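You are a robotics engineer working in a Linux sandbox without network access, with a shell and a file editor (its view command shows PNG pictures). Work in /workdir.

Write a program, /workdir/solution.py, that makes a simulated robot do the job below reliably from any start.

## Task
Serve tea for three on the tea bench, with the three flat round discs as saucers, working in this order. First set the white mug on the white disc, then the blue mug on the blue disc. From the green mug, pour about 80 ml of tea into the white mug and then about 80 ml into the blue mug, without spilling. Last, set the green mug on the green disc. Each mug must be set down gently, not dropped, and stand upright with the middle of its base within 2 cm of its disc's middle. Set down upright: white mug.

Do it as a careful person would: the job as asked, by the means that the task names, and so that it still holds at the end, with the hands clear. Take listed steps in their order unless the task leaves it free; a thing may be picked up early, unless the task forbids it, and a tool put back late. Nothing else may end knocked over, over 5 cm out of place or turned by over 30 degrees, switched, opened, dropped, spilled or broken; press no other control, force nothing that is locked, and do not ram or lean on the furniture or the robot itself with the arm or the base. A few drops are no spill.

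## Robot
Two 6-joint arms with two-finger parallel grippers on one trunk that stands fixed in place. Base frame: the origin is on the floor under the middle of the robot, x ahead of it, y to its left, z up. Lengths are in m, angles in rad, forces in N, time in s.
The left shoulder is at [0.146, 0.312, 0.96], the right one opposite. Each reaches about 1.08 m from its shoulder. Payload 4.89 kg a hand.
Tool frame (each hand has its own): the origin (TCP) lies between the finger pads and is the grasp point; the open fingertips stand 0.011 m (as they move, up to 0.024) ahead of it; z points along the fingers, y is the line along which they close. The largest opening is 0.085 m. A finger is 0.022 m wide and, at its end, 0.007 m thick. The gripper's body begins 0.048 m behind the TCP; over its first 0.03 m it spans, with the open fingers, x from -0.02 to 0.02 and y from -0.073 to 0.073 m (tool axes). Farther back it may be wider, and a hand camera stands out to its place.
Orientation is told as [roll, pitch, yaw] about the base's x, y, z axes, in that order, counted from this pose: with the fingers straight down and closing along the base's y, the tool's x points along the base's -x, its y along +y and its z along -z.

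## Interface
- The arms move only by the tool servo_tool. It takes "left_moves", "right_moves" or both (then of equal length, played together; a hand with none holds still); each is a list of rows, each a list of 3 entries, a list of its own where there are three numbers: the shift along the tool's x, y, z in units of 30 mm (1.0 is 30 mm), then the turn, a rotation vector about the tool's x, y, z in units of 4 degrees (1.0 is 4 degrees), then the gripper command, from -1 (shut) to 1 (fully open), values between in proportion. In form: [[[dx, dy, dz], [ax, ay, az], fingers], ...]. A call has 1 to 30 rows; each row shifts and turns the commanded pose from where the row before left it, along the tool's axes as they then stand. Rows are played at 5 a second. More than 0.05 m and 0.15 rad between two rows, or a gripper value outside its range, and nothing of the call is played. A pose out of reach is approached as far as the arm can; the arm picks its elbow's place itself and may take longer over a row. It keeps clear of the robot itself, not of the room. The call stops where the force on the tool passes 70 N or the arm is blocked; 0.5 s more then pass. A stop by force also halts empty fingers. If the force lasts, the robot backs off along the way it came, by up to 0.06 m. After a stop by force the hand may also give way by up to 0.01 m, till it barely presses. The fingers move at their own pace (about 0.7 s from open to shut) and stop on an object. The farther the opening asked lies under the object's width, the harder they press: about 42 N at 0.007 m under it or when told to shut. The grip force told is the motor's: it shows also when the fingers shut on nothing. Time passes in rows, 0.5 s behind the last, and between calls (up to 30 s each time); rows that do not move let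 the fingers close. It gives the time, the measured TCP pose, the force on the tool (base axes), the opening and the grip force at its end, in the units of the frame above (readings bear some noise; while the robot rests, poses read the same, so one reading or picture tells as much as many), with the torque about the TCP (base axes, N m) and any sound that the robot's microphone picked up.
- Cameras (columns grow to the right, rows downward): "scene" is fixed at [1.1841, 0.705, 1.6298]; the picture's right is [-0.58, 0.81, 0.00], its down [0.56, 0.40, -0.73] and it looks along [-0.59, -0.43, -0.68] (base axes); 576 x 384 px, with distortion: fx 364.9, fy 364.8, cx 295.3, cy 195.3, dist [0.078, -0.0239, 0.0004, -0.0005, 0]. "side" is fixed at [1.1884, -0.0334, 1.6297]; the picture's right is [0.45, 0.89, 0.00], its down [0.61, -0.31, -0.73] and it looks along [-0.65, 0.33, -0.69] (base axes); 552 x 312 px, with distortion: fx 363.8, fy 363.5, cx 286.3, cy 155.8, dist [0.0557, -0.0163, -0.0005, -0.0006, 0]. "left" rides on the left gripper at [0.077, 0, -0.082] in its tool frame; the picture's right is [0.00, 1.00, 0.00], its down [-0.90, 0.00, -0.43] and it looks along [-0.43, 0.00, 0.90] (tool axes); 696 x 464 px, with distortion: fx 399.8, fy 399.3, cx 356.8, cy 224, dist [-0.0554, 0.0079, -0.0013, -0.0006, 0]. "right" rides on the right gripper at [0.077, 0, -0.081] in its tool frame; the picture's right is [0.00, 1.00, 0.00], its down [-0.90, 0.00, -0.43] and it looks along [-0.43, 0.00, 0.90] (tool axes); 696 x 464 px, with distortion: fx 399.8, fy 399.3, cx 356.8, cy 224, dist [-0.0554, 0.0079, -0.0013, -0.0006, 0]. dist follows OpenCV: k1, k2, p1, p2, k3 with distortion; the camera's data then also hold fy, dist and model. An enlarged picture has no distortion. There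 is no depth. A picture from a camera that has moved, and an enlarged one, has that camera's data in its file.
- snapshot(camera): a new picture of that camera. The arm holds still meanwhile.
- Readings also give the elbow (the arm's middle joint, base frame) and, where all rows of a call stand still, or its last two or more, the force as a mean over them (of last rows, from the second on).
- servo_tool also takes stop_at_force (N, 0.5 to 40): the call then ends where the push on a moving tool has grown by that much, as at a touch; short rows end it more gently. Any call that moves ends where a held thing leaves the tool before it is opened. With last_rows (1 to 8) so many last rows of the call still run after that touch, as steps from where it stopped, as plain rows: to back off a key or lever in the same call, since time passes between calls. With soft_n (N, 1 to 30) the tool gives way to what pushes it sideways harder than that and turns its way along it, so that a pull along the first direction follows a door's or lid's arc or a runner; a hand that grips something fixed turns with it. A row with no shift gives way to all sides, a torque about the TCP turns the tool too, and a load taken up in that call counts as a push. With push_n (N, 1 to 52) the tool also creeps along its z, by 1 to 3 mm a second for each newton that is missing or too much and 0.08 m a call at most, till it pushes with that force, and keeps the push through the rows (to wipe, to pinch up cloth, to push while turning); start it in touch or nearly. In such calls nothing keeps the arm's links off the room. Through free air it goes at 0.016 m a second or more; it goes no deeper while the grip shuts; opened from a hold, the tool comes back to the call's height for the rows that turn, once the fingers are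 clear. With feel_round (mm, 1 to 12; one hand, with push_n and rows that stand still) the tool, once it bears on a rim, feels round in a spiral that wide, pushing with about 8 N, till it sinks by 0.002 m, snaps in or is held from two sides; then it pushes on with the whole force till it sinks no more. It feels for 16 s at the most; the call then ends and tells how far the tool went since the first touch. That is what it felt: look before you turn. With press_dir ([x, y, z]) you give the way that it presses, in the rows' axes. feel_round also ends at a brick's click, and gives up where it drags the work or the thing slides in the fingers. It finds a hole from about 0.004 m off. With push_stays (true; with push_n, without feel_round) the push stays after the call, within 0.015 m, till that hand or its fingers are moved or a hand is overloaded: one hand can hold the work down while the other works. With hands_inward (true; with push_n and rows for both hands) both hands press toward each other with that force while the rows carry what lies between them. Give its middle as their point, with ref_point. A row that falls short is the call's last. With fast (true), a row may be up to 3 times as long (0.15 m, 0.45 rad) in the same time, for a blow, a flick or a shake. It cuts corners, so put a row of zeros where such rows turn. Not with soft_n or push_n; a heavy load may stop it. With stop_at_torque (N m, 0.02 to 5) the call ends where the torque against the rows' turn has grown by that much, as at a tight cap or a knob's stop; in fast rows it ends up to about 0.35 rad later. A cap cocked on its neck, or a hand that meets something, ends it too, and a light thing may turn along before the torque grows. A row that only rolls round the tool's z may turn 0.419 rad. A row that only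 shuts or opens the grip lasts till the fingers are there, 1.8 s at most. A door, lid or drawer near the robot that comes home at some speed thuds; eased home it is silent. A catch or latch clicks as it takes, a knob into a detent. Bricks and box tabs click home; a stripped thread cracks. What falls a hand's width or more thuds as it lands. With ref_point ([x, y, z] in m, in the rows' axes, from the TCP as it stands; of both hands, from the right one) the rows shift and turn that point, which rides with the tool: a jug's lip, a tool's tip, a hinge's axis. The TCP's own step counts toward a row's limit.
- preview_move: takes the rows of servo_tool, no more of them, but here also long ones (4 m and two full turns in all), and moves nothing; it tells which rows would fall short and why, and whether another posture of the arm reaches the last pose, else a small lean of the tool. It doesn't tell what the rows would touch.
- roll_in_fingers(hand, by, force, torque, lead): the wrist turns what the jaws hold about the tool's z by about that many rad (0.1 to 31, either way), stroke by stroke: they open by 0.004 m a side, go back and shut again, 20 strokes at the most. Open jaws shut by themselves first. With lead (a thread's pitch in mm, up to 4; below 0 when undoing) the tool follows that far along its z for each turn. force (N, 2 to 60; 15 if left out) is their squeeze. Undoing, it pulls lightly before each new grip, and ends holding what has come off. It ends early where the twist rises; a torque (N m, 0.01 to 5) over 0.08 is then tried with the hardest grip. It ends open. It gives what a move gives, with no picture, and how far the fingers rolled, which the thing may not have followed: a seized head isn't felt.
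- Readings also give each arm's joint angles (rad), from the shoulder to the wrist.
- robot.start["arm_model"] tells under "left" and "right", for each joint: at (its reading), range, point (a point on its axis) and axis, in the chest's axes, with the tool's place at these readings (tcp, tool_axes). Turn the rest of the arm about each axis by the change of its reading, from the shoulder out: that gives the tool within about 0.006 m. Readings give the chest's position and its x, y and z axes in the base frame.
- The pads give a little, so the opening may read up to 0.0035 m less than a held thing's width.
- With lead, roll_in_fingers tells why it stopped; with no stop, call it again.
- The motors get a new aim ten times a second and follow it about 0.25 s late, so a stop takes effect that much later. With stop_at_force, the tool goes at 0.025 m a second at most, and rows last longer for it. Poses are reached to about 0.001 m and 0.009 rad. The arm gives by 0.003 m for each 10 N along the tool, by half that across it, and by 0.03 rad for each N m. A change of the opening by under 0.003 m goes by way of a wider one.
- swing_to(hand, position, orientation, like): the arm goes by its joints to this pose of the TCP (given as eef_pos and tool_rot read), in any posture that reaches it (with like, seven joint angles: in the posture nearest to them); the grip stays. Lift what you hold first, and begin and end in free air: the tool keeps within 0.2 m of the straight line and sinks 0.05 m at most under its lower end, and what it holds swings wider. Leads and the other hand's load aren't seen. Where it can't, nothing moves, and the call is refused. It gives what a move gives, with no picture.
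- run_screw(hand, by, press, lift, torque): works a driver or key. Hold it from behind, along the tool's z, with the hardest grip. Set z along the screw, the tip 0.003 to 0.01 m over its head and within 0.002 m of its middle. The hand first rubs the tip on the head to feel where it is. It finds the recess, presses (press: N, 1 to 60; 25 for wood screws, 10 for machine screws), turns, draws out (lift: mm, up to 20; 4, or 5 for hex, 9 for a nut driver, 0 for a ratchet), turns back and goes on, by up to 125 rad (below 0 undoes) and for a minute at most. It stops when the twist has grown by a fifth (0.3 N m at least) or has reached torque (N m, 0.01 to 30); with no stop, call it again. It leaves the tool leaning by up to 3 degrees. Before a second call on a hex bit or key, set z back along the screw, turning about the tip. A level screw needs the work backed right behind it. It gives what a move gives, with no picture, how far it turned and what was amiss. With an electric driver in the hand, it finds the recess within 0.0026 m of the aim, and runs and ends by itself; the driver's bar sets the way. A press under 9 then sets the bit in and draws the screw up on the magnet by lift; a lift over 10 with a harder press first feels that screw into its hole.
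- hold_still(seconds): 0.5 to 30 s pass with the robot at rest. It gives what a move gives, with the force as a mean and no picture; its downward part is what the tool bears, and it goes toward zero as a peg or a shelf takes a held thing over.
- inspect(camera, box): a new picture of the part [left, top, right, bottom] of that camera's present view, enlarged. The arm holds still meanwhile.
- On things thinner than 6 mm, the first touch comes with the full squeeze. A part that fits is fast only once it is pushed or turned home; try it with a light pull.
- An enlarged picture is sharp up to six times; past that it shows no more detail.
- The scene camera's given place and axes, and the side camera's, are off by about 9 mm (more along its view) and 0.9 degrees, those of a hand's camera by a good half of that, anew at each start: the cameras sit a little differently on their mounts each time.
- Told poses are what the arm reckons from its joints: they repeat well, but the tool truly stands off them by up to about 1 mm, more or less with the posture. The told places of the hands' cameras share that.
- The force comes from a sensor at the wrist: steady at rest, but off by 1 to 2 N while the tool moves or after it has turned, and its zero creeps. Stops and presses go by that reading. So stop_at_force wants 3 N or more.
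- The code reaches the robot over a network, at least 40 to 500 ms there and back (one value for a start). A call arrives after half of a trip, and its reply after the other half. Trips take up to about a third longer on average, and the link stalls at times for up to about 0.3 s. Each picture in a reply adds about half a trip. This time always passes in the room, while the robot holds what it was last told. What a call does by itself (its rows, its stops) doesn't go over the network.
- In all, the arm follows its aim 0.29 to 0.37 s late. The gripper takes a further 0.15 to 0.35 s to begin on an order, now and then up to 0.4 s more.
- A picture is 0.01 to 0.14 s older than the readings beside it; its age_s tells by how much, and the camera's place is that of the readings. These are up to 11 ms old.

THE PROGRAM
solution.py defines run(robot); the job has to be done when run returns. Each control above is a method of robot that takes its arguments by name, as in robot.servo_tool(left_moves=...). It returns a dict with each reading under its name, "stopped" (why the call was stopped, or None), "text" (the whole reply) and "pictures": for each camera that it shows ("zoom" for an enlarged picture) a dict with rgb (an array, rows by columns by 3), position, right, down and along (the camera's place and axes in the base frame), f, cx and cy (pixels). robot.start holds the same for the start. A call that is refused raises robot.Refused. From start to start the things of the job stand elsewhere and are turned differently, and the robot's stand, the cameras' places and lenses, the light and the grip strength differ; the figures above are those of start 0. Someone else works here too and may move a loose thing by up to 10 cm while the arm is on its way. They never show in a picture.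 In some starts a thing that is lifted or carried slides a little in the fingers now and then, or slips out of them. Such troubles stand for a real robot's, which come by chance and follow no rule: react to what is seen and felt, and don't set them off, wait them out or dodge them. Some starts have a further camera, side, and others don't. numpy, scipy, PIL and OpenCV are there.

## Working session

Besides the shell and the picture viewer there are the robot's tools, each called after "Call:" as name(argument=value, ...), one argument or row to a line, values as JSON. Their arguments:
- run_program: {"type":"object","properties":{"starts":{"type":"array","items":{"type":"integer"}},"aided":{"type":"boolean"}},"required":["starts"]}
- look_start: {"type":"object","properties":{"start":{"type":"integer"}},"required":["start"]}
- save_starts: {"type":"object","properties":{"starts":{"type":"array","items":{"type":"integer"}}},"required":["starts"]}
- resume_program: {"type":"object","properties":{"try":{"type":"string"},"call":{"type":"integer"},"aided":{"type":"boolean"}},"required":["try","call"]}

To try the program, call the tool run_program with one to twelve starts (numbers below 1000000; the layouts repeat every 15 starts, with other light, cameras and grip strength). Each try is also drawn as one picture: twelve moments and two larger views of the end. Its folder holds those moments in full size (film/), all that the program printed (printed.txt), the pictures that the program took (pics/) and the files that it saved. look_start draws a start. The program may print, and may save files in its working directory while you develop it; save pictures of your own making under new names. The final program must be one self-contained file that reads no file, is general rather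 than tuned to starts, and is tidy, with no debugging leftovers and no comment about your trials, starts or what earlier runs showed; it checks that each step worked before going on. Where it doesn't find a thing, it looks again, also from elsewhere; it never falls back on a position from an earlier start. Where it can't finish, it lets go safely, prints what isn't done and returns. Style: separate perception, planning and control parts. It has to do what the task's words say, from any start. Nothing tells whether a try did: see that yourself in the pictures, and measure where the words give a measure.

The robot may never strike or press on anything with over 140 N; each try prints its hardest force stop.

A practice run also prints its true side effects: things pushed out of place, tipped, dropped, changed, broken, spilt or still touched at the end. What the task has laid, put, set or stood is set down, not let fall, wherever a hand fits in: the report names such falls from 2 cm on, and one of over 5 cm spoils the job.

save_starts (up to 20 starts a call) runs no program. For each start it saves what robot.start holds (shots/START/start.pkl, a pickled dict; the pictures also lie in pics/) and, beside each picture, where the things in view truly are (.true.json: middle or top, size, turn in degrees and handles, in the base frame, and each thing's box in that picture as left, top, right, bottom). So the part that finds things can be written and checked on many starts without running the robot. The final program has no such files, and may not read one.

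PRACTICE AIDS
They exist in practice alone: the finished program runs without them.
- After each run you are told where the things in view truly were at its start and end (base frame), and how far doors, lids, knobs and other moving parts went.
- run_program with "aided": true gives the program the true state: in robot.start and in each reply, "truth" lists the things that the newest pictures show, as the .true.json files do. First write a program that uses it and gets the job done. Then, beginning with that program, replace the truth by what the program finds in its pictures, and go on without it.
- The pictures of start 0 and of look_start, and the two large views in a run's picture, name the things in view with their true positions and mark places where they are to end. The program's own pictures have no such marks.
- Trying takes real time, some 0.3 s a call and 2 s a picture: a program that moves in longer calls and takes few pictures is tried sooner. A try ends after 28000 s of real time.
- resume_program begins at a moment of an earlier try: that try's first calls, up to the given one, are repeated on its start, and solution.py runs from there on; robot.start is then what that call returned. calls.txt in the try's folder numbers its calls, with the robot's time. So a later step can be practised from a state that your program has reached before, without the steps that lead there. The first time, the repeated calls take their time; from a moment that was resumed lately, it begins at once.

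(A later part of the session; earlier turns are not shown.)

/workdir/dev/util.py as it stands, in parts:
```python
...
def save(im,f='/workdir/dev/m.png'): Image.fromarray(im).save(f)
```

Call:
run_program(
  starts=[150,301,452,603,754,905,1056,1207,1358,1509,1660,1811],
)

```text
start 150: the program ran to its end; ended at 143 s after 76 calls; force stops 0; side effects: none; picture: runs/018_start150/film.png
truly, at the start (base frame, m): mug middle [0.796, 0.127, 0.847], turned 180.0 degrees; wear disc middle [0.636, 0.135, 0.803], turned 18.0 degrees; enamel mug middle [0.839, 0.477, 0.84], turned 180.0 degrees; wear disc middle [0.685, 0.307, 0.803], turned 11.0 degrees; enamel mug middle [0.671, 0.624, 0.84], turned 180.0 degrees; wear disc middle [0.656, 0.504, 0.803], turned 163.0 degrees
truly, at the end (base frame, m): mug middle [0.62, 0.135, 0.853], turned 179.0 degrees; wear disc middle [0.636, 0.135, 0.803], turned 18.0 degrees; enamel mug middle [0.671, 0.306, 0.846], turned 169.0 degrees; wear disc middle [0.685, 0.307, 0.803], turned 11.0 degrees; enamel mug middle [0.639, 0.508, 0.846], turned 165.0 degrees; wear disc middle [0.656, 0.504, 0.803], turned 163.0 degrees
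truly, parts that move: kettle switch turns from 0 (shut) to 14 (open) degrees: 0 at the start, 0 to 0 on the way, 0 at the end; kettle lid turns from 0 (shut) to 82 (open) degrees: -0 at the start, -0 to -0 on the way, -0 at the end; spoons drawer slides from 0 (shut) to 429 (open) mm: 0 at the start, 0 to 0 on the way, 0 at the end; tea towels drawer slides from 0 (shut) to 429 (open) mm: -0 at the start, -0 to -0 on the way, -0 at the end; lunch box lid turns from 0 (shut) to 105 (open) degrees: -0 at the start, -0 to -0 on the way, -0 at the end
Served: the white mug holds about 80 ml.
Served: the blue mug holds about 80 ml.

start 301: the program ran to its end; ended at 161 s after 80 calls; force stops 0; side effects: none; picture: runs/018_start301/film.png
truly, at the start (base frame, m): mug middle [0.824, 0.181, 0.847], turned 180.0 degrees; wear disc middle [0.711, -0.021, 0.803], turned 64.0 degrees; enamel mug middle [0.913, 0.356, 0.84], turned 180.0 degrees; wear disc middle [0.657, 0.265, 0.803], turned -173.0 degrees; enamel mug middle [0.843, 0.492, 0.84], turned 180.0 degrees; wear disc middle [0.725, 0.621, 0.803], turned -53.0 degrees
truly, at the end (base frame, m): mug middle [0.692, -0.023, 0.853], turned 178.0 degrees; wear disc middle [0.711, -0.021, 0.803], turned 64.0 degrees; enamel mug middle [0.641, 0.265, 0.846], turned 167.0 degrees; wear disc middle [0.657, 0.265, 0.803], turned -173.0 degrees; enamel mug middle [0.709, 0.621, 0.846], turned 178.0 degrees; wear disc middle [0.725, 0.621, 0.803], turned -53.0 degrees
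truly, parts that move: kettle switch turns from 0 (shut) to 14 (open) degrees: 0 at the start, 0 to 0 on the way, 0 at the end; kettle lid turns from 0 (shut) to 82 (open) degrees: -0 at the start, -0 to -0 on the way, -0 at the end; spoons drawer slides from 0 (shut) to 429 (open) mm: 0 at the start, 0 to 0 on the way, 0 at the end; lunch box lid turns from 0 (shut) to 105 (open) degrees: -0 at the start, -0 to -0 on the way, -0 at the end; tea towels drawer slides from 0 (shut) to 429 (open) mm: -0 at the start, -0 to -0 on the way, -0 at the end
Trying again, as the white mug has moved.
Served: the white mug holds about 79 ml.
Served: the blue mug holds about 77 ml.

start 452: the program ran to its end; ended at 176 s after 80 calls; force stops 0; side effects: none; picture: runs/018_start452/film.png
truly, at the start (base frame, m): mug middle [0.896, -0.041, 0.847], turned 180.0 degrees; wear disc middle [0.671, -0.097, 0.803], turned -143.0 degrees; enamel mug middle [0.864, 0.371, 0.84], turned 180.0 degrees; wear disc middle [0.64, 0.188, 0.803], turned 175.0 degrees; enamel mug middle [0.809, 0.491, 0.84], turned 180.0 degrees; wear disc middle [0.641, 0.584, 0.803], turned -36.0 degrees
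truly, at the end (base frame, m): mug middle [0.652, -0.096, 0.853], turned 180.0 degrees; wear disc middle [0.671, -0.097, 0.803], turned -143.0 degrees; enamel mug middle [0.626, 0.193, 0.846], turned 159.0 degrees; wear disc middle [0.64, 0.188, 0.803], turned 175.0 degrees; enamel mug middle [0.628, 0.584, 0.846], turned 178.0 degrees; wear disc middle [0.641, 0.584, 0.803], turned -36.0 degrees
truly, parts that move: kettle switch turns from 0 (shut) to 14 (open) degrees: 0 at the start, 0 to 0 on the way, 0 at the end; kettle lid turns from 0 (shut) to 82 (open) degrees: -0 at the start, -0 to -0 on the way, -0 at the end; microwave door turns from 0 (shut) to 100 (open) degrees: 0 at the start, 0 to 0 on the way, 0 at the end; tea things drawer slides from 0 (shut) to 429 (open) mm: 0 at the start, 0 to 0 on the way, 0 at the end; spoons drawer slides from 0 (shut) to 429 (open) mm: 0 at the start, 0 to 0 on the way, 0 at the end; tea towels drawer slides from 0 (shut) to 429 (open) mm: -0 at the start, -0 to -0 on the way, -0 at the end
Served: the white mug holds about 80 ml.
Served: the blue mug holds about 80 ml.

start 603: the program ran to its end; ended at 161 s after 77 calls; force stops 0; side effects: none; picture: runs/018_start603/film.png
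truly, at the start (base frame, m): mug middle [1.034, -0.087, 0.847], turned 180.0 degrees; wear disc middle [0.667, 0.019, 0.803], turned 28.0 degrees; enamel mug middle [0.827, 0.153, 0.84], turned -180.0 degrees; wear disc middle [0.652, 0.235, 0.803], turned -66.0 degrees; enamel mug middle [0.647, 0.593, 0.84], turned 180.0 degrees; wear disc middle [0.65, 0.473, 0.803], turned -24.0 degrees
truly, at the end (base frame, m): mug middle [0.648, 0.021, 0.853], turned -178.0 degrees; wear disc middle [0.667, 0.019, 0.803], turned 28.0 degrees; enamel mug middle [0.64, 0.232, 0.846], turned -173.0 degrees; wear disc middle [0.652, 0.235, 0.803], turned -66.0 degrees; enamel mug middle [0.637, 0.478, 0.846], turned 168.0 degrees; wear disc middle [0.65, 0.473, 0.803], turned -24.0 degrees
truly, parts that move: kettle switch turns from 0 (shut) to 14 (open) degrees: 0 at the start, 0 to 0 on the way, 0 at the end; kettle lid turns from 0 (shut) to 82 (open) degrees: -0 at the start, -0 to -0 on the way, -0 at the end; microwave door turns from 0 (shut) to 100 (open) degrees: 0 at the start, 0 to 0 on the way, 0 at the end; microwave turntable turns from 0 (shut) to 90 (open) degrees: 0 at the start, 0 to 0 on the way, 0 at the end; spoons drawer slides from 0 (shut) to 429 (open) mm: 0 at the start, 0 to 0 on the way, 0 at the end; tea towels drawer slides from 0 (shut) to 429 (open) mm: -0 at the start, -0 to -0 on the way, -0 at the end
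Served: the white mug holds about 78 ml.
Served: the blue mug holds about 80 ml.

start 754: the program ran to its end; ended at 156 s after 79 calls; force stops 0; side effects: none; picture: runs/018_start754/film.png
truly, at the start (base frame, m): mug middle [0.797, -0.105, 0.847], turned 180.0 degrees; wear disc middle [0.689, 0.057, 0.803], turned 9.0 degrees; enamel mug middle [1.013, 0.522, 0.84], turned 180.0 degrees; wear disc middle [0.791, 0.224, 0.803], turned 173.0 degrees; enamel mug middle [0.896, 0.689, 0.84], turned 180.0 degrees; wear disc middle [0.689, 0.601, 0.803], turned 140.0 degrees
truly, at the end (base frame, m): mug middle [0.671, 0.056, 0.853], turned 179.0 degrees; wear disc middle [0.689, 0.057, 0.803], turned 9.0 degrees; enamel mug middle [0.776, 0.228, 0.846], turned 163.0 degrees; wear disc middle [0.791, 0.224, 0.803], turned 173.0 degrees; enamel mug middle [0.673, 0.602, 0.846], turned 178.0 degrees; wear disc middle [0.689, 0.601, 0.803], turned 140.0 degrees
truly, parts that move: kettle switch turns from 0 (shut) to 14 (open) degrees: 0 at the start, 0 to 0 on the way, 0 at the end; microwave door turns from 0 (shut) to 100 (open) degrees: 0 at the start, 0 to 0 on the way, 0 at the end; kettle lid turns from 0 (shut) to 82 (open) degrees: -0 at the start, -0 to -0 on the way, -0 at the end; tea things drawer slides from 0 (shut) to 429 (open) mm: 0 at the start, 0 to 0 on the way, 0 at the end; lunch box lid turns from 0 (shut) to 105 (open) degrees: -0 at the start, -0 to -0 on the way, -0 at the end; spoons drawer slides from 0 (shut) to 429 (open) mm: 0 at the start, 0 to 0 on the way, 0 at the end; tea towels drawer slides from 0 (shut) to 429 (open) mm: -0 at the start, -0 to -0 on the way, -0 at the end
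Served: the white mug holds about 78 ml.
Served: the blue mug holds about 81 ml.

start 905: the program ran to its end; ended at 175 s after 77 calls; force stops 0; side effects: none; picture: runs/018_start905/film.png
truly, at the start (base frame, m): mug middle [0.837, 0.158, 0.847], turned 180.0 degrees; wear disc middle [0.651, -0.055, 0.803], turned 105.0 degrees; enamel mug middle [0.96, 0.325, 0.84], turned 180.0 degrees; wear disc middle [0.732, 0.325, 0.803], turned -35.0 degrees; enamel mug middle [0.935, 0.488, 0.84], turned 180.0 degrees; wear disc middle [0.731, 0.472, 0.803], turned 73.0 degrees
truly, at the end (base frame, m): mug middle [0.633, -0.055, 0.853], turned -178.0 degrees; wear disc middle [0.651, -0.055, 0.803], turned 105.0 degrees; enamel mug middle [0.716, 0.325, 0.846], turned 172.0 degrees; wear disc middle [0.732, 0.325, 0.803], turned -35.0 degrees; enamel mug middle [0.716, 0.47, 0.846], turned 178.0 degrees; wear disc middle [0.731, 0.472, 0.803], turned 73.0 degrees
truly, parts that move: kettle switch turns from 0 (shut) to 14 (open) degrees: 0 at the start, 0 to 0 on the way, 0 at the end; kettle lid turns from 0 (shut) to 82 (open) degrees: -0 at the start, -0 to -0 on the way, -0 at the end; spoons drawer slides from 0 (shut) to 429 (open) mm: 0 at the start, 0 to 0 on the way, 0 at the end; tea towels drawer slides from 0 (shut) to 429 (open) mm: -0 at the start, -0 to -0 on the way, -0 at the end; lunch box lid turns from 0 (shut) to 105 (open) degrees: -0 at the start, -0 to -0 on the way, -0 at the end
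Served: the white mug holds about 80 ml.
Served: the blue mug holds about 79 ml.

start 1056: the program ran to its end; ended at 143 s after 80 calls; force stops 0; side effects: none; picture: runs/018_start1056/film.png
truly, at the start (base frame, m): mug middle [0.994, -0.135, 0.847], turned 180.0 degrees; wear disc middle [0.689, -0.032, 0.803], turned 6.0 degrees; enamel mug middle [0.721, 0.152, 0.84], turned 180.0 degrees; wear disc middle [0.703, 0.261, 0.803], turned -112.0 degrees; enamel mug middle [0.809, 0.512, 0.84], turned 180.0 degrees; wear disc middle [0.674, 0.452, 0.803], turned -97.0 degrees
truly, at the end (base frame, m): mug middle [0.669, -0.03, 0.853], turned 178.0 degrees; wear disc middle [0.689, -0.032, 0.803], turned 6.0 degrees; enamel mug middle [0.686, 0.261, 0.846], turned -177.0 degrees; wear disc middle [0.703, 0.261, 0.803], turned -112.0 degrees; enamel mug middle [0.66, 0.454, 0.846], turned 178.0 degrees; wear disc middle [0.674, 0.452, 0.803], turned -97.0 degrees
truly, parts that move: kettle switch turns from 0 (shut) to 14 (open) degrees: 0 at the start, 0 to 0 on the way, 0 at the end; kettle lid turns from 0 (shut) to 82 (open) degrees: -0 at the start, -0 to -0 on the way, -0 at the end; microwave door turns from 0 (shut) to 100 (open) degrees: 0 at the start, 0 to 0 on the way, 0 at the end; microwave turntable turns from 0 (shut) to 90 (open) degrees: 0 at the start, 0 to 0 on the way, 0 at the end; spoons drawer slides from 0 (shut) to 429 (open) mm: 0 at the start, 0 to 0 on the way, 0 at the end; tea towels drawer slides from 0 (shut) to 429 (open) mm: -0 at the start, -0 to -0 on the way, -0 at the end; lunch box lid turns from 0 (shut) to 105 (open) degrees: -0 at the start, -0 to -0 on the way, -0 at the end
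Trying again, as the white mug has moved.
Served: the white mug holds about 80 ml.
Served: the blue mug holds about 78 ml.

start 1207: the program ran to its end; ended at 137 s after 76 calls; force stops 0; side effects: none; picture: runs/018_start1207/film.png
truly, at the start (base frame, m): mug middle [0.708, 0.178, 0.847], turned 180.0 degrees; wear disc middle [0.689, 0.026, 0.803], turned 120.0 degrees; enamel mug middle [0.897, 0.475, 0.84], turned -180.0 degrees; wear disc middle [0.689, 0.375, 0.803], turned -102.0 degrees; enamel mug middle [0.832, 0.721, 0.84], turned 180.0 degrees; wear disc middle [0.703, 0.57, 0.803], turned 168.0 degrees
truly, at the end (base frame, m): mug middle [0.671, 0.024, 0.853], turned -177.0 degrees; wear disc middle [0.689, 0.026, 0.803], turned 121.0 degrees; enamel mug middle [0.674, 0.372, 0.846], turned 176.0 degrees; wear disc middle [0.689, 0.375, 0.803], turned -102.0 degrees; enamel mug middle [0.686, 0.57, 0.846], turned -179.0 degrees; wear disc middle [0.703, 0.57, 0.803], turned 168.0 degrees
truly, parts that move: kettle switch turns from 0 (shut) to 14 (open) degrees: 0 at the start, 0 to 0 on the way, 0 at the end; kettle lid turns from 0 (shut) to 82 (open) degrees: -0 at the start, -0 to -0 on the way, -0 at the end; spoons drawer slides from 0 (shut) to 429 (open) mm: 0 at the start, 0 to 0 on the way, 0 at the end; tea towels drawer slides from 0 (shut) to 429 (open) mm: -0 at the start, -0 to -0 on the way, -0 at the end; lunch box lid turns from 0 (shut) to 105 (open) degrees: -0 at the start, -0 to -0 on the way, -0 at the end
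Served: the white mug holds about 80 ml.
Served: the blue mug holds about 78 ml.

start 1358: the program ran to its end; ended at 158 s after 79 calls; force stops 0; side effects: none; picture: runs/018_start1358/film.png
truly, at the start (base frame, m): mug middle [0.817, 0.161, 0.847], turned 180.0 degrees; wear disc middle [0.686, 0.055, 0.803], turned -17.0 degrees; enamel mug middle [0.914, 0.431, 0.84], turned 180.0 degrees; wear disc middle [0.646, 0.222, 0.803], turned -64.0 degrees; enamel mug middle [0.776, 0.647, 0.84], turned 180.0 degrees; wear disc middle [0.756, 0.504, 0.803], turned 9.0 degrees
truly, at the end (base frame, m): mug middle [0.667, 0.055, 0.853], turned 179.0 degrees; wear disc middle [0.686, 0.055, 0.803], turned -17.0 degrees; enamel mug middle [0.63, 0.225, 0.846], turned 162.0 degrees; wear disc middle [0.646, 0.222, 0.803], turned -64.0 degrees; enamel mug middle [0.737, 0.505, 0.846], turned -180.0 degrees; wear disc middle [0.756, 0.504, 0.803], turned 9.0 degrees
truly, parts that move: kettle switch turns from 0 (shut) to 14 (open) degrees: 0 at the start, 0 to 0 on the way, 0 at the end; kettle lid turns from 0 (shut) to 82 (open) degrees: -0 at the start, -0 to -0 on the way, -0 at the end; spoons drawer slides from 0 (shut) to 429 (open) mm: 0 at the start, 0 to 0 on the way, 0 at the end; tea towels drawer slides from 0 (shut) to 429 (open) mm: -0 at the start, -0 to -0 on the way, -0 at the end; lunch box lid turns from 0 (shut) to 105 (open) degrees: -0 at the start, -0 to -0 on the way, -0 at the end
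Served: the white mug holds about 80 ml.
Served: the blue mug holds about 79 ml.

start 1509: the program ran to its end; ended at 152 s after 76 calls; force stops 0; side effects: none; picture: runs/018_start1509/film.png
truly, at the start (base frame, m): mug middle [0.964, -0.057, 0.847], turned 180.0 degrees; wear disc middle [0.721, 0.127, 0.803], turned -81.0 degrees; enamel mug middle [0.824, 0.281, 0.84], turned 180.0 degrees; wear disc middle [0.778, 0.411, 0.803], turned -139.0 degrees; enamel mug middle [0.639, 0.595, 0.84], turned 180.0 degrees; wear disc middle [0.793, 0.573, 0.803], turned -145.0 degrees
truly, at the end (base frame, m): mug middle [0.708, 0.127, 0.853], turned -179.0 degrees; wear disc middle [0.721, 0.127, 0.803], turned -81.0 degrees; enamel mug middle [0.767, 0.402, 0.846], turned -150.0 degrees; wear disc middle [0.778, 0.411, 0.803], turned -139.0 degrees; enamel mug middle [0.777, 0.572, 0.846], turned 178.0 degrees; wear disc middle [0.793, 0.573, 0.803], turned -145.0 degrees
truly, parts that move: kettle switch turns from 0 (shut) to 14 (open) degrees: 0 at the start, 0 to 0 on the way, 0 at the end; kettle lid turns from 0 (shut) to 82 (open) degrees: -0 at the start, -0 to -0 on the way, -0 at the end; microwave door turns from 0 (shut) to 100 (open) degrees: 0 at the start, 0 to 0 on the way, 0 at the end; spoons drawer slides from 0 (shut) to 429 (open) mm: 0 at the start, 0 to 0 on the way, 0 at the end; tea towels drawer slides from 0 (shut) to 429 (open) mm: -0 at the start, -0 to -0 on the way, -0 at the end
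Served: the white mug holds about 79 ml.
Served: the blue mug holds about 80 ml.

start 1660: the program ran to its end; ended at 174 s after 79 calls; force stops 0; side effects: none; picture: runs/018_start1660/film.png
truly, at the start (base frame, m): mug middle [0.913, -0.055, 0.847], turned 180.0 degrees; wear disc middle [0.643, -0.078, 0.803], turned -38.0 degrees; enamel mug middle [0.822, 0.286, 0.84], turned -180.0 degrees; wear disc middle [0.683, 0.147, 0.803], turned 102.0 degrees; enamel mug middle [0.854, 0.425, 0.84], turned 180.0 degrees; wear disc middle [0.703, 0.478, 0.803], turned -137.0 degrees
truly, at the end (base frame, m): mug middle [0.625, -0.077, 0.853], turned 180.0 degrees; wear disc middle [0.643, -0.078, 0.803], turned -38.0 degrees; enamel mug middle [0.666, 0.147, 0.846], turned 177.0 degrees; wear disc middle [0.683, 0.147, 0.803], turned 102.0 degrees; enamel mug middle [0.687, 0.479, 0.846], turned 179.0 degrees; wear disc middle [0.703, 0.478, 0.803], turned -137.0 degrees
truly, parts that move: kettle switch turns from 0 (shut) to 14 (open) degrees: 0 at the start, 0 to 0 on the way, 0 at the end; kettle lid turns from 0 (shut) to 82 (open) degrees: -0 at the start, -0 to -0 on the way, -0 at the end; microwave door turns from 0 (shut) to 100 (open) degrees: 0 at the start, 0 to 0 on the way, 0 at the end; spoons drawer slides from 0 (shut) to 429 (open) mm: 0 at the start, 0 to 0 on the way, 0 at the end; tea towels drawer slides from 0 (shut) to 429 (open) mm: -0 at the start, -0 to -0 on the way, -0 at the end; lunch box lid turns from 0 (shut) to 105 (open) degrees: -0 at the start, -0 to -0 on the way, -0 at the end
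Served: the white mug holds about 79 ml.
Served: the blue mug holds about 80 ml.

start 1811: the program ran to its end; ended at 171 s after 81 calls; force stops 0; side effects: none; picture: runs/018_start1811/film.png
truly, at the start (base frame, m): mug middle [0.829, -0.074, 0.847], turned 180.0 degrees; wear disc middle [0.692, 0.156, 0.803], turned 8.0 degrees; enamel mug middle [0.824, 0.278, 0.84], turned 180.0 degrees; wear disc middle [0.652, 0.301, 0.803], turned -76.0 degrees; enamel mug middle [0.773, 0.662, 0.84], turned 180.0 degrees; wear disc middle [0.67, 0.531, 0.803], turned -104.0 degrees
truly, at the end (base frame, m): mug middle [0.671, 0.155, 0.853], turned -180.0 degrees; wear disc middle [0.692, 0.156, 0.803], turned 8.0 degrees; enamel mug middle [0.635, 0.298, 0.846], turned -179.0 degrees; wear disc middle [0.652, 0.301, 0.803], turned -76.0 degrees; enamel mug middle [0.655, 0.533, 0.846], turned 179.0 degrees; wear disc middle [0.67, 0.531, 0.803], turned -104.0 degrees
truly, parts that move: microwave door turns from 0 (shut) to 100 (open) degrees: 0 at the start, 0 to 0 on the way, 0 at the end; kettle switch turns from 0 (shut) to 14 (open) degrees: 0 at the start, 0 to 0 on the way, 0 at the end; kettle lid turns from 0 (shut) to 82 (open) degrees: -0 at the start, -0 to -0 on the way, -0 at the end; tea things drawer slides from 0 (shut) to 429 (open) mm: 0 at the start, 0 to 0 on the way, 0 at the end; spare rags drawer slides from 0 (shut) to 429 (open) mm: 0 at the start, 0 to 0 on the way, 0 at the end; spoons drawer slides from 0 (shut) to 429 (open) mm: 0 at the start, 0 to 0 on the way, 0 at the end; tea towels drawer slides from 0 (shut) to 429 (open) mm: -0 at the start, -0 to -0 on the way, -0 at the end
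Served: the white mug holds about 79 ml.
Served: the blue mug holds about 76 ml.
```

```bash
cd /workdir; cmp solution.py dev/final1.py && echo same; ls runs | grep ^018; ls runs/018_start1811; ls runs/018_start1811/film; cat runs/018_start1811/printed.txt
```

```text
same
018_start1056
018_start1207
018_start1358
018_start150
018_start1509
018_start1660
018_start1811
018_start301
018_start452
018_start603
018_start754
018_start905
calls.txt
film
film.png
pics
printed.txt
solution.py
00_0s.png
01_12s.png
02_26s.png
03_45s.png
04_59s.png
05_74s.png
06_87s.png
07_97s.png
08_109s.png
09_134s.png
10_154s.png
11_171s.png
Served: the white mug holds about 79 ml.
Served: the blue mug holds about 76 ml.
```

View /workdir/runs/018_start1811/film.png

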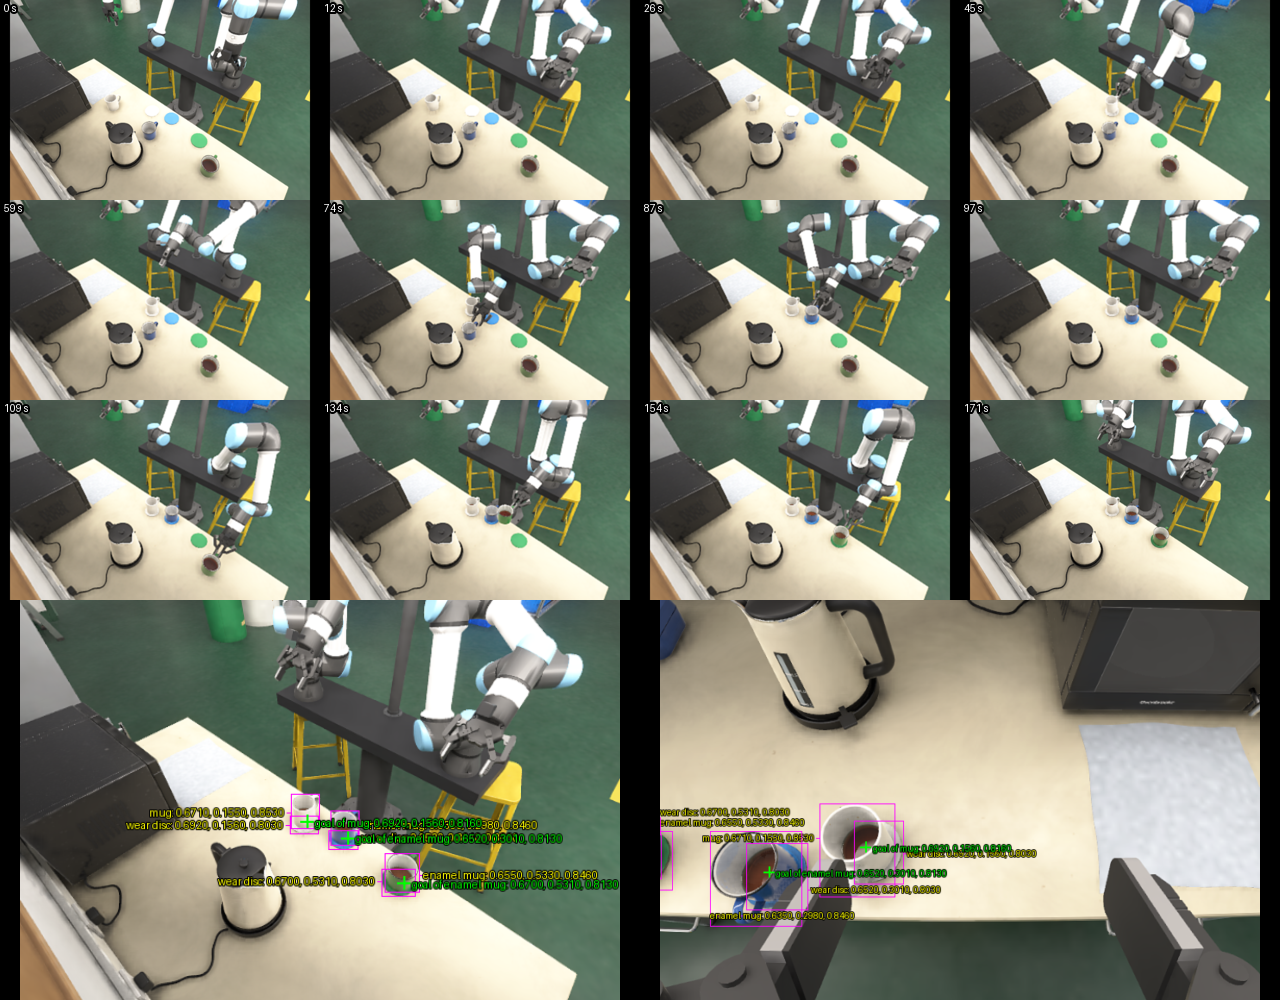

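Call:
run_program(
  starts=[1962,2113,2264,3012,3163,3314],
)

```text
start 1962: the program ran to its end; ended at 166 s after 81 calls; force stops 0; side effects: none; picture: runs/019_start1962/film.png
truly, at the start (base frame, m): mug middle [0.872, -0.099, 0.847], turned 180.0 degrees; wear disc middle [0.657, -0.186, 0.803], turned 146.0 degrees; enamel mug middle [0.848, 0.23, 0.84], turned -180.0 degrees; wear disc middle [0.706, 0.3, 0.803], turned 51.0 degrees; enamel mug middle [0.887, 0.44, 0.84], turned 180.0 degrees; wear disc middle [0.735, 0.643, 0.803], turned -59.0 degrees
truly, at the end (base frame, m): mug middle [0.64, -0.185, 0.853], turned -180.0 degrees; wear disc middle [0.657, -0.186, 0.803], turned 146.0 degrees; enamel mug middle [0.693, 0.302, 0.846], turned 178.0 degrees; wear disc middle [0.706, 0.3, 0.803], turned 51.0 degrees; enamel mug middle [0.72, 0.643, 0.846], turned 179.0 degrees; wear disc middle [0.735, 0.643, 0.803], turned -59.0 degrees
truly, parts that move: kettle switch turns from 0 (shut) to 14 (open) degrees: 0 at the start, 0 to 0 on the way, 0 at the end; kettle lid turns from 0 (shut) to 82 (open) degrees: -0 at the start, -0 to -0 on the way, -0 at the end; microwave door turns from 0 (shut) to 100 (open) degrees: 0 at the start, 0 to 0 on the way, 0 at the end; tea things drawer slides from 0 (shut) to 429 (open) mm: 0 at the start, 0 to 0 on the way, 0 at the end; spoons drawer slides from 0 (shut) to 429 (open) mm: 0 at the start, 0 to 0 on the way, 0 at the end; lunch box lid turns from 0 (shut) to 105 (open) degrees: -0 at the start, -0 to -0 on the way, -0 at the end; tea towels drawer slides from 0 (shut) to 429 (open) mm: -0 at the start, -0 to -0 on the way, -0 at the end
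Served: the white mug holds about 80 ml.
Served: the blue mug holds about 80 ml.

start 2113: the program ran to its end; ended at 174 s after 77 calls; force stops 0; side effects: none; picture: runs/019_start2113/film.png
truly, at the start (base frame, m): mug middle [0.941, -0.01, 0.847], turned 180.0 degrees; wear disc middle [0.77, -0.044, 0.803], turned -63.0 degrees; enamel mug middle [0.831, 0.274, 0.84], turned 180.0 degrees; wear disc middle [0.646, 0.246, 0.803], turned 33.0 degrees; enamel mug middle [0.813, 0.652, 0.84], turned 180.0 degrees; wear disc middle [0.677, 0.68, 0.803], turned -136.0 degrees
truly, at the end (base frame, m): mug middle [0.754, -0.045, 0.853], turned -179.0 degrees; wear disc middle [0.77, -0.044, 0.803], turned -63.0 degrees; enamel mug middle [0.632, 0.249, 0.846], turned 178.0 degrees; wear disc middle [0.646, 0.246, 0.803], turned 33.0 degrees; enamel mug middle [0.662, 0.681, 0.846], turned 178.0 degrees; wear disc middle [0.677, 0.68, 0.803], turned -136.0 degrees
truly, parts that move: kettle switch turns from 0 (shut) to 14 (open) degrees: 0 at the start, 0 to 0 on the way, 0 at the end; kettle lid turns from 0 (shut) to 82 (open) degrees: -0 at the start, -0 to -0 on the way, -0 at the end; microwave door turns from 0 (shut) to 100 (open) degrees: 0 at the start, 0 to 0 on the way, 0 at the end; spoons drawer slides from 0 (shut) to 429 (open) mm: 0 at the start, 0 to 0 on the way, 0 at the end; tea towels drawer slides from 0 (shut) to 429 (open) mm: -0 at the start, -0 to -0 on the way, -0 at the end; lunch box lid turns from 0 (shut) to 105 (open) degrees: -0 at the start, -0 to -0 on the way, -0 at the end
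Served: the white mug holds about 80 ml.
Served: the blue mug holds about 80 ml.

start 2264: the program ran to its end; ended at 147 s after 76 calls; force stops 0; side effects: none; picture: runs/019_start2264/film.png
truly, at the start (base frame, m): mug middle [0.9, -0.004, 0.847], turned 180.0 degrees; wear disc middle [0.707, -0.141, 0.803], turned 49.0 degrees; enamel mug middle [0.787, 0.235, 0.84], turned -180.0 degrees; wear disc middle [0.731, 0.354, 0.803], turned 1.0 degrees; enamel mug middle [0.882, 0.475, 0.84], turned 180.0 degrees; wear disc middle [0.663, 0.623, 0.803], turned 155.0 degrees
truly, at the end (base frame, m): mug middle [0.688, -0.142, 0.853], turned 180.0 degrees; wear disc middle [0.707, -0.141, 0.803], turned 49.0 degrees; enamel mug middle [0.717, 0.352, 0.846], turned -175.0 degrees; wear disc middle [0.731, 0.354, 0.803], turned 1.0 degrees; enamel mug middle [0.647, 0.619, 0.846], turned -180.0 degrees; wear disc middle [0.663, 0.623, 0.803], turned 155.0 degrees
truly, parts that move: kettle switch turns from 0 (shut) to 14 (open) degrees: 0 at the start, 0 to 0 on the way, 0 at the end; kettle lid turns from 0 (shut) to 82 (open) degrees: -0 at the start, -0 to -0 on the way, -0 at the end; microwave door turns from 0 (shut) to 100 (open) degrees: 0 at the start, 0 to 0 on the way, 0 at the end; tea things drawer slides from 0 (shut) to 429 (open) mm: 0 at the start, 0 to 0 on the way, 0 at the end; spoons drawer slides from 0 (shut) to 429 (open) mm: 0 at the start, 0 to 0 on the way, 0 at the end; lunch box lid turns from 0 (shut) to 105 (open) degrees: -0 at the start, -0 to -0 on the way, -0 at the end
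Served: the white mug holds about 80 ml.
Served: the blue mug holds about 81 ml.

start 3012: the program ran to its end; ended at 167 s after 80 calls; force stops 0; side effects: none; picture: runs/019_start3012/film.png
truly, at the start (base frame, m): mug middle [0.872, -0.099, 0.847], turned 180.0 degrees; wear disc middle [0.657, -0.186, 0.803], turned 146.0 degrees; enamel mug middle [0.848, 0.23, 0.84], turned 180.0 degrees; wear disc middle [0.706, 0.3, 0.803], turned 51.0 degrees; enamel mug middle [0.887, 0.44, 0.84], turned 180.0 degrees; wear disc middle [0.735, 0.643, 0.803], turned -59.0 degrees
truly, at the end (base frame, m): mug middle [0.639, -0.187, 0.853], turned -180.0 degrees; wear disc middle [0.657, -0.186, 0.803], turned 146.0 degrees; enamel mug middle [0.692, 0.299, 0.846], turned 178.0 degrees; wear disc middle [0.706, 0.3, 0.803], turned 51.0 degrees; enamel mug middle [0.719, 0.645, 0.846], turned 179.0 degrees; wear disc middle [0.735, 0.643, 0.803], turned -59.0 degrees
truly, parts that move: kettle switch turns from 0 (shut) to 14 (open) degrees: 0 at the start, 0 to 0 on the way, 0 at the end; kettle lid turns from 0 (shut) to 82 (open) degrees: -0 at the start, -0 to -0 on the way, -0 at the end; microwave door turns from 0 (shut) to 100 (open) degrees: 0 at the start, 0 to 0 on the way, 0 at the end; tea things drawer slides from 0 (shut) to 429 (open) mm: 0 at the start, 0 to 0 on the way, 0 at the end; spoons drawer slides from 0 (shut) to 429 (open) mm: 0 at the start, 0 to 0 on the way, 0 at the end; lunch box lid turns from 0 (shut) to 105 (open) degrees: -0 at the start, -0 to -0 on the way, -0 at the end; tea towels drawer slides from 0 (shut) to 429 (open) mm: -0 at the start, -0 to -0 on the way, -0 at the end
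Served: the white mug holds about 80 ml.
Served: the blue mug holds about 81 ml.

start 3163: the program ran to its end; ended at 190 s after 89 calls; force stops 0; side effects: none; picture: runs/019_start3163/film.png
truly, at the start (base frame, m): mug middle [0.941, -0.01, 0.847], turned 180.0 degrees; wear disc middle [0.77, -0.044, 0.803], turned -63.0 degrees; enamel mug middle [0.831, 0.274, 0.84], turned 180.0 degrees; wear disc middle [0.646, 0.246, 0.803], turned 33.0 degrees; enamel mug middle [0.813, 0.652, 0.84], turned 180.0 degrees; wear disc middle [0.677, 0.68, 0.803], turned -136.0 degrees
truly, at the end (base frame, m): mug middle [0.752, -0.041, 0.853], turned -178.0 degrees; wear disc middle [0.77, -0.044, 0.803], turned -63.0 degrees; enamel mug middle [0.63, 0.247, 0.846], turned 178.0 degrees; wear disc middle [0.646, 0.246, 0.803], turned 33.0 degrees; enamel mug middle [0.661, 0.679, 0.846], turned 178.0 degrees; wear disc middle [0.677, 0.68, 0.803], turned -136.0 degrees
truly, parts that move: kettle switch turns from 0 (shut) to 14 (open) degrees: 0 at the start, 0 to 0 on the way, 0 at the end; kettle lid turns from 0 (shut) to 82 (open) degrees: -0 at the start, -0 to -0 on the way, -0 at the end; microwave door turns from 0 (shut) to 100 (open) degrees: 0 at the start, 0 to 0 on the way, 0 at the end; tea things drawer slides from 0 (shut) to 429 (open) mm: 0 at the start, 0 to 0 on the way, 0 at the end; microwave turntable turns from 0 (shut) to 90 (open) degrees: 0 at the start, 0 to 0 on the way, 0 at the end; spoons drawer slides from 0 (shut) to 429 (open) mm: 0 at the start, 0 to 0 on the way, 0 at the end; tea towels drawer slides from 0 (shut) to 429 (open) mm: -0 at the start, -0 to -0 on the way, -0 at the end; lunch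 box lid turns from 0 (shut) to 105 (open) degrees: -0 at the start, -0 to -0 on the way, -0 at the end
Trying again, as the white mug has moved.
Served: the white mug holds about 79 ml.
Served: the blue mug holds about 80 ml.

start 3314: the program ran to its end; ended at 178 s after 76 calls; force stops 0; side effects: none; picture: runs/019_start3314/film.png
truly, at the start (base frame, m): mug middle [0.9, -0.004, 0.847], turned 180.0 degrees; wear disc middle [0.707, -0.141, 0.803], turned 49.0 degrees; enamel mug middle [0.787, 0.235, 0.84], turned 180.0 degrees; wear disc middle [0.731, 0.354, 0.803], turned 1.0 degrees; enamel mug middle [0.882, 0.475, 0.84], turned 180.0 degrees; wear disc middle [0.663, 0.623, 0.803], turned 155.0 degrees
truly, at the end (base frame, m): mug middle [0.684, -0.145, 0.853], turned -179.0 degrees; wear disc middle [0.707, -0.141, 0.803], turned 49.0 degrees; enamel mug middle [0.713, 0.35, 0.846], turned -174.0 degrees; wear disc middle [0.731, 0.354, 0.803], turned 1.0 degrees; enamel mug middle [0.649, 0.621, 0.846], turned -180.0 degrees; wear disc middle [0.663, 0.623, 0.803], turned 155.0 degrees
truly, parts that move: kettle switch turns from 0 (shut) to 14 (open) degrees: 0 at the start, 0 to 0 on the way, 0 at the end; kettle lid turns from 0 (shut) to 82 (open) degrees: -0 at the start, -0 to -0 on the way, -0 at the end; microwave door turns from 0 (shut) to 100 (open) degrees: 0 at the start, 0 to 0 on the way, 0 at the end; tea things drawer slides from 0 (shut) to 429 (open) mm: 0 at the start, 0 to 0 on the way, 0 at the end; spoons drawer slides from 0 (shut) to 429 (open) mm: 0 at the start, 0 to 0 on the way, 0 at the end; lunch box lid turns from 0 (shut) to 105 (open) degrees: -0 at the start, -0 to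 -0 on the way, -0 at the end
Served: the white mug holds about 81 ml.
Served: the blue mug holds about 80 ml.
```

```bash
cd /workdir; python3 - <<'E'
from PIL import Image, ImageDraw
import glob
ds=sorted(glob.glob('runs/018_*'),key=lambda d:int(d.split('start')[1]))+sorted(glob.glob('runs/019_*'))
for k in range(2):
    W=Image.new('RGB',(3*576,3*384))
    for i,d in enumerate(ds[9*k:9*k+9]):
        f=sorted(glob.glob(d+'/film/*'))[-1]
        im=Image.open(f).convert('RGB').resize((576,384))
        ImageDraw.Draw(im).text((4,4),d.split('/')[1],fill=(255,0,0))
        W.paste(im,(i%3*576,i//3*384))
    W.save(f'dev/end_{k}.png')
E
cmp solution.py dev/final1.py && echo same
```

```text
same
```

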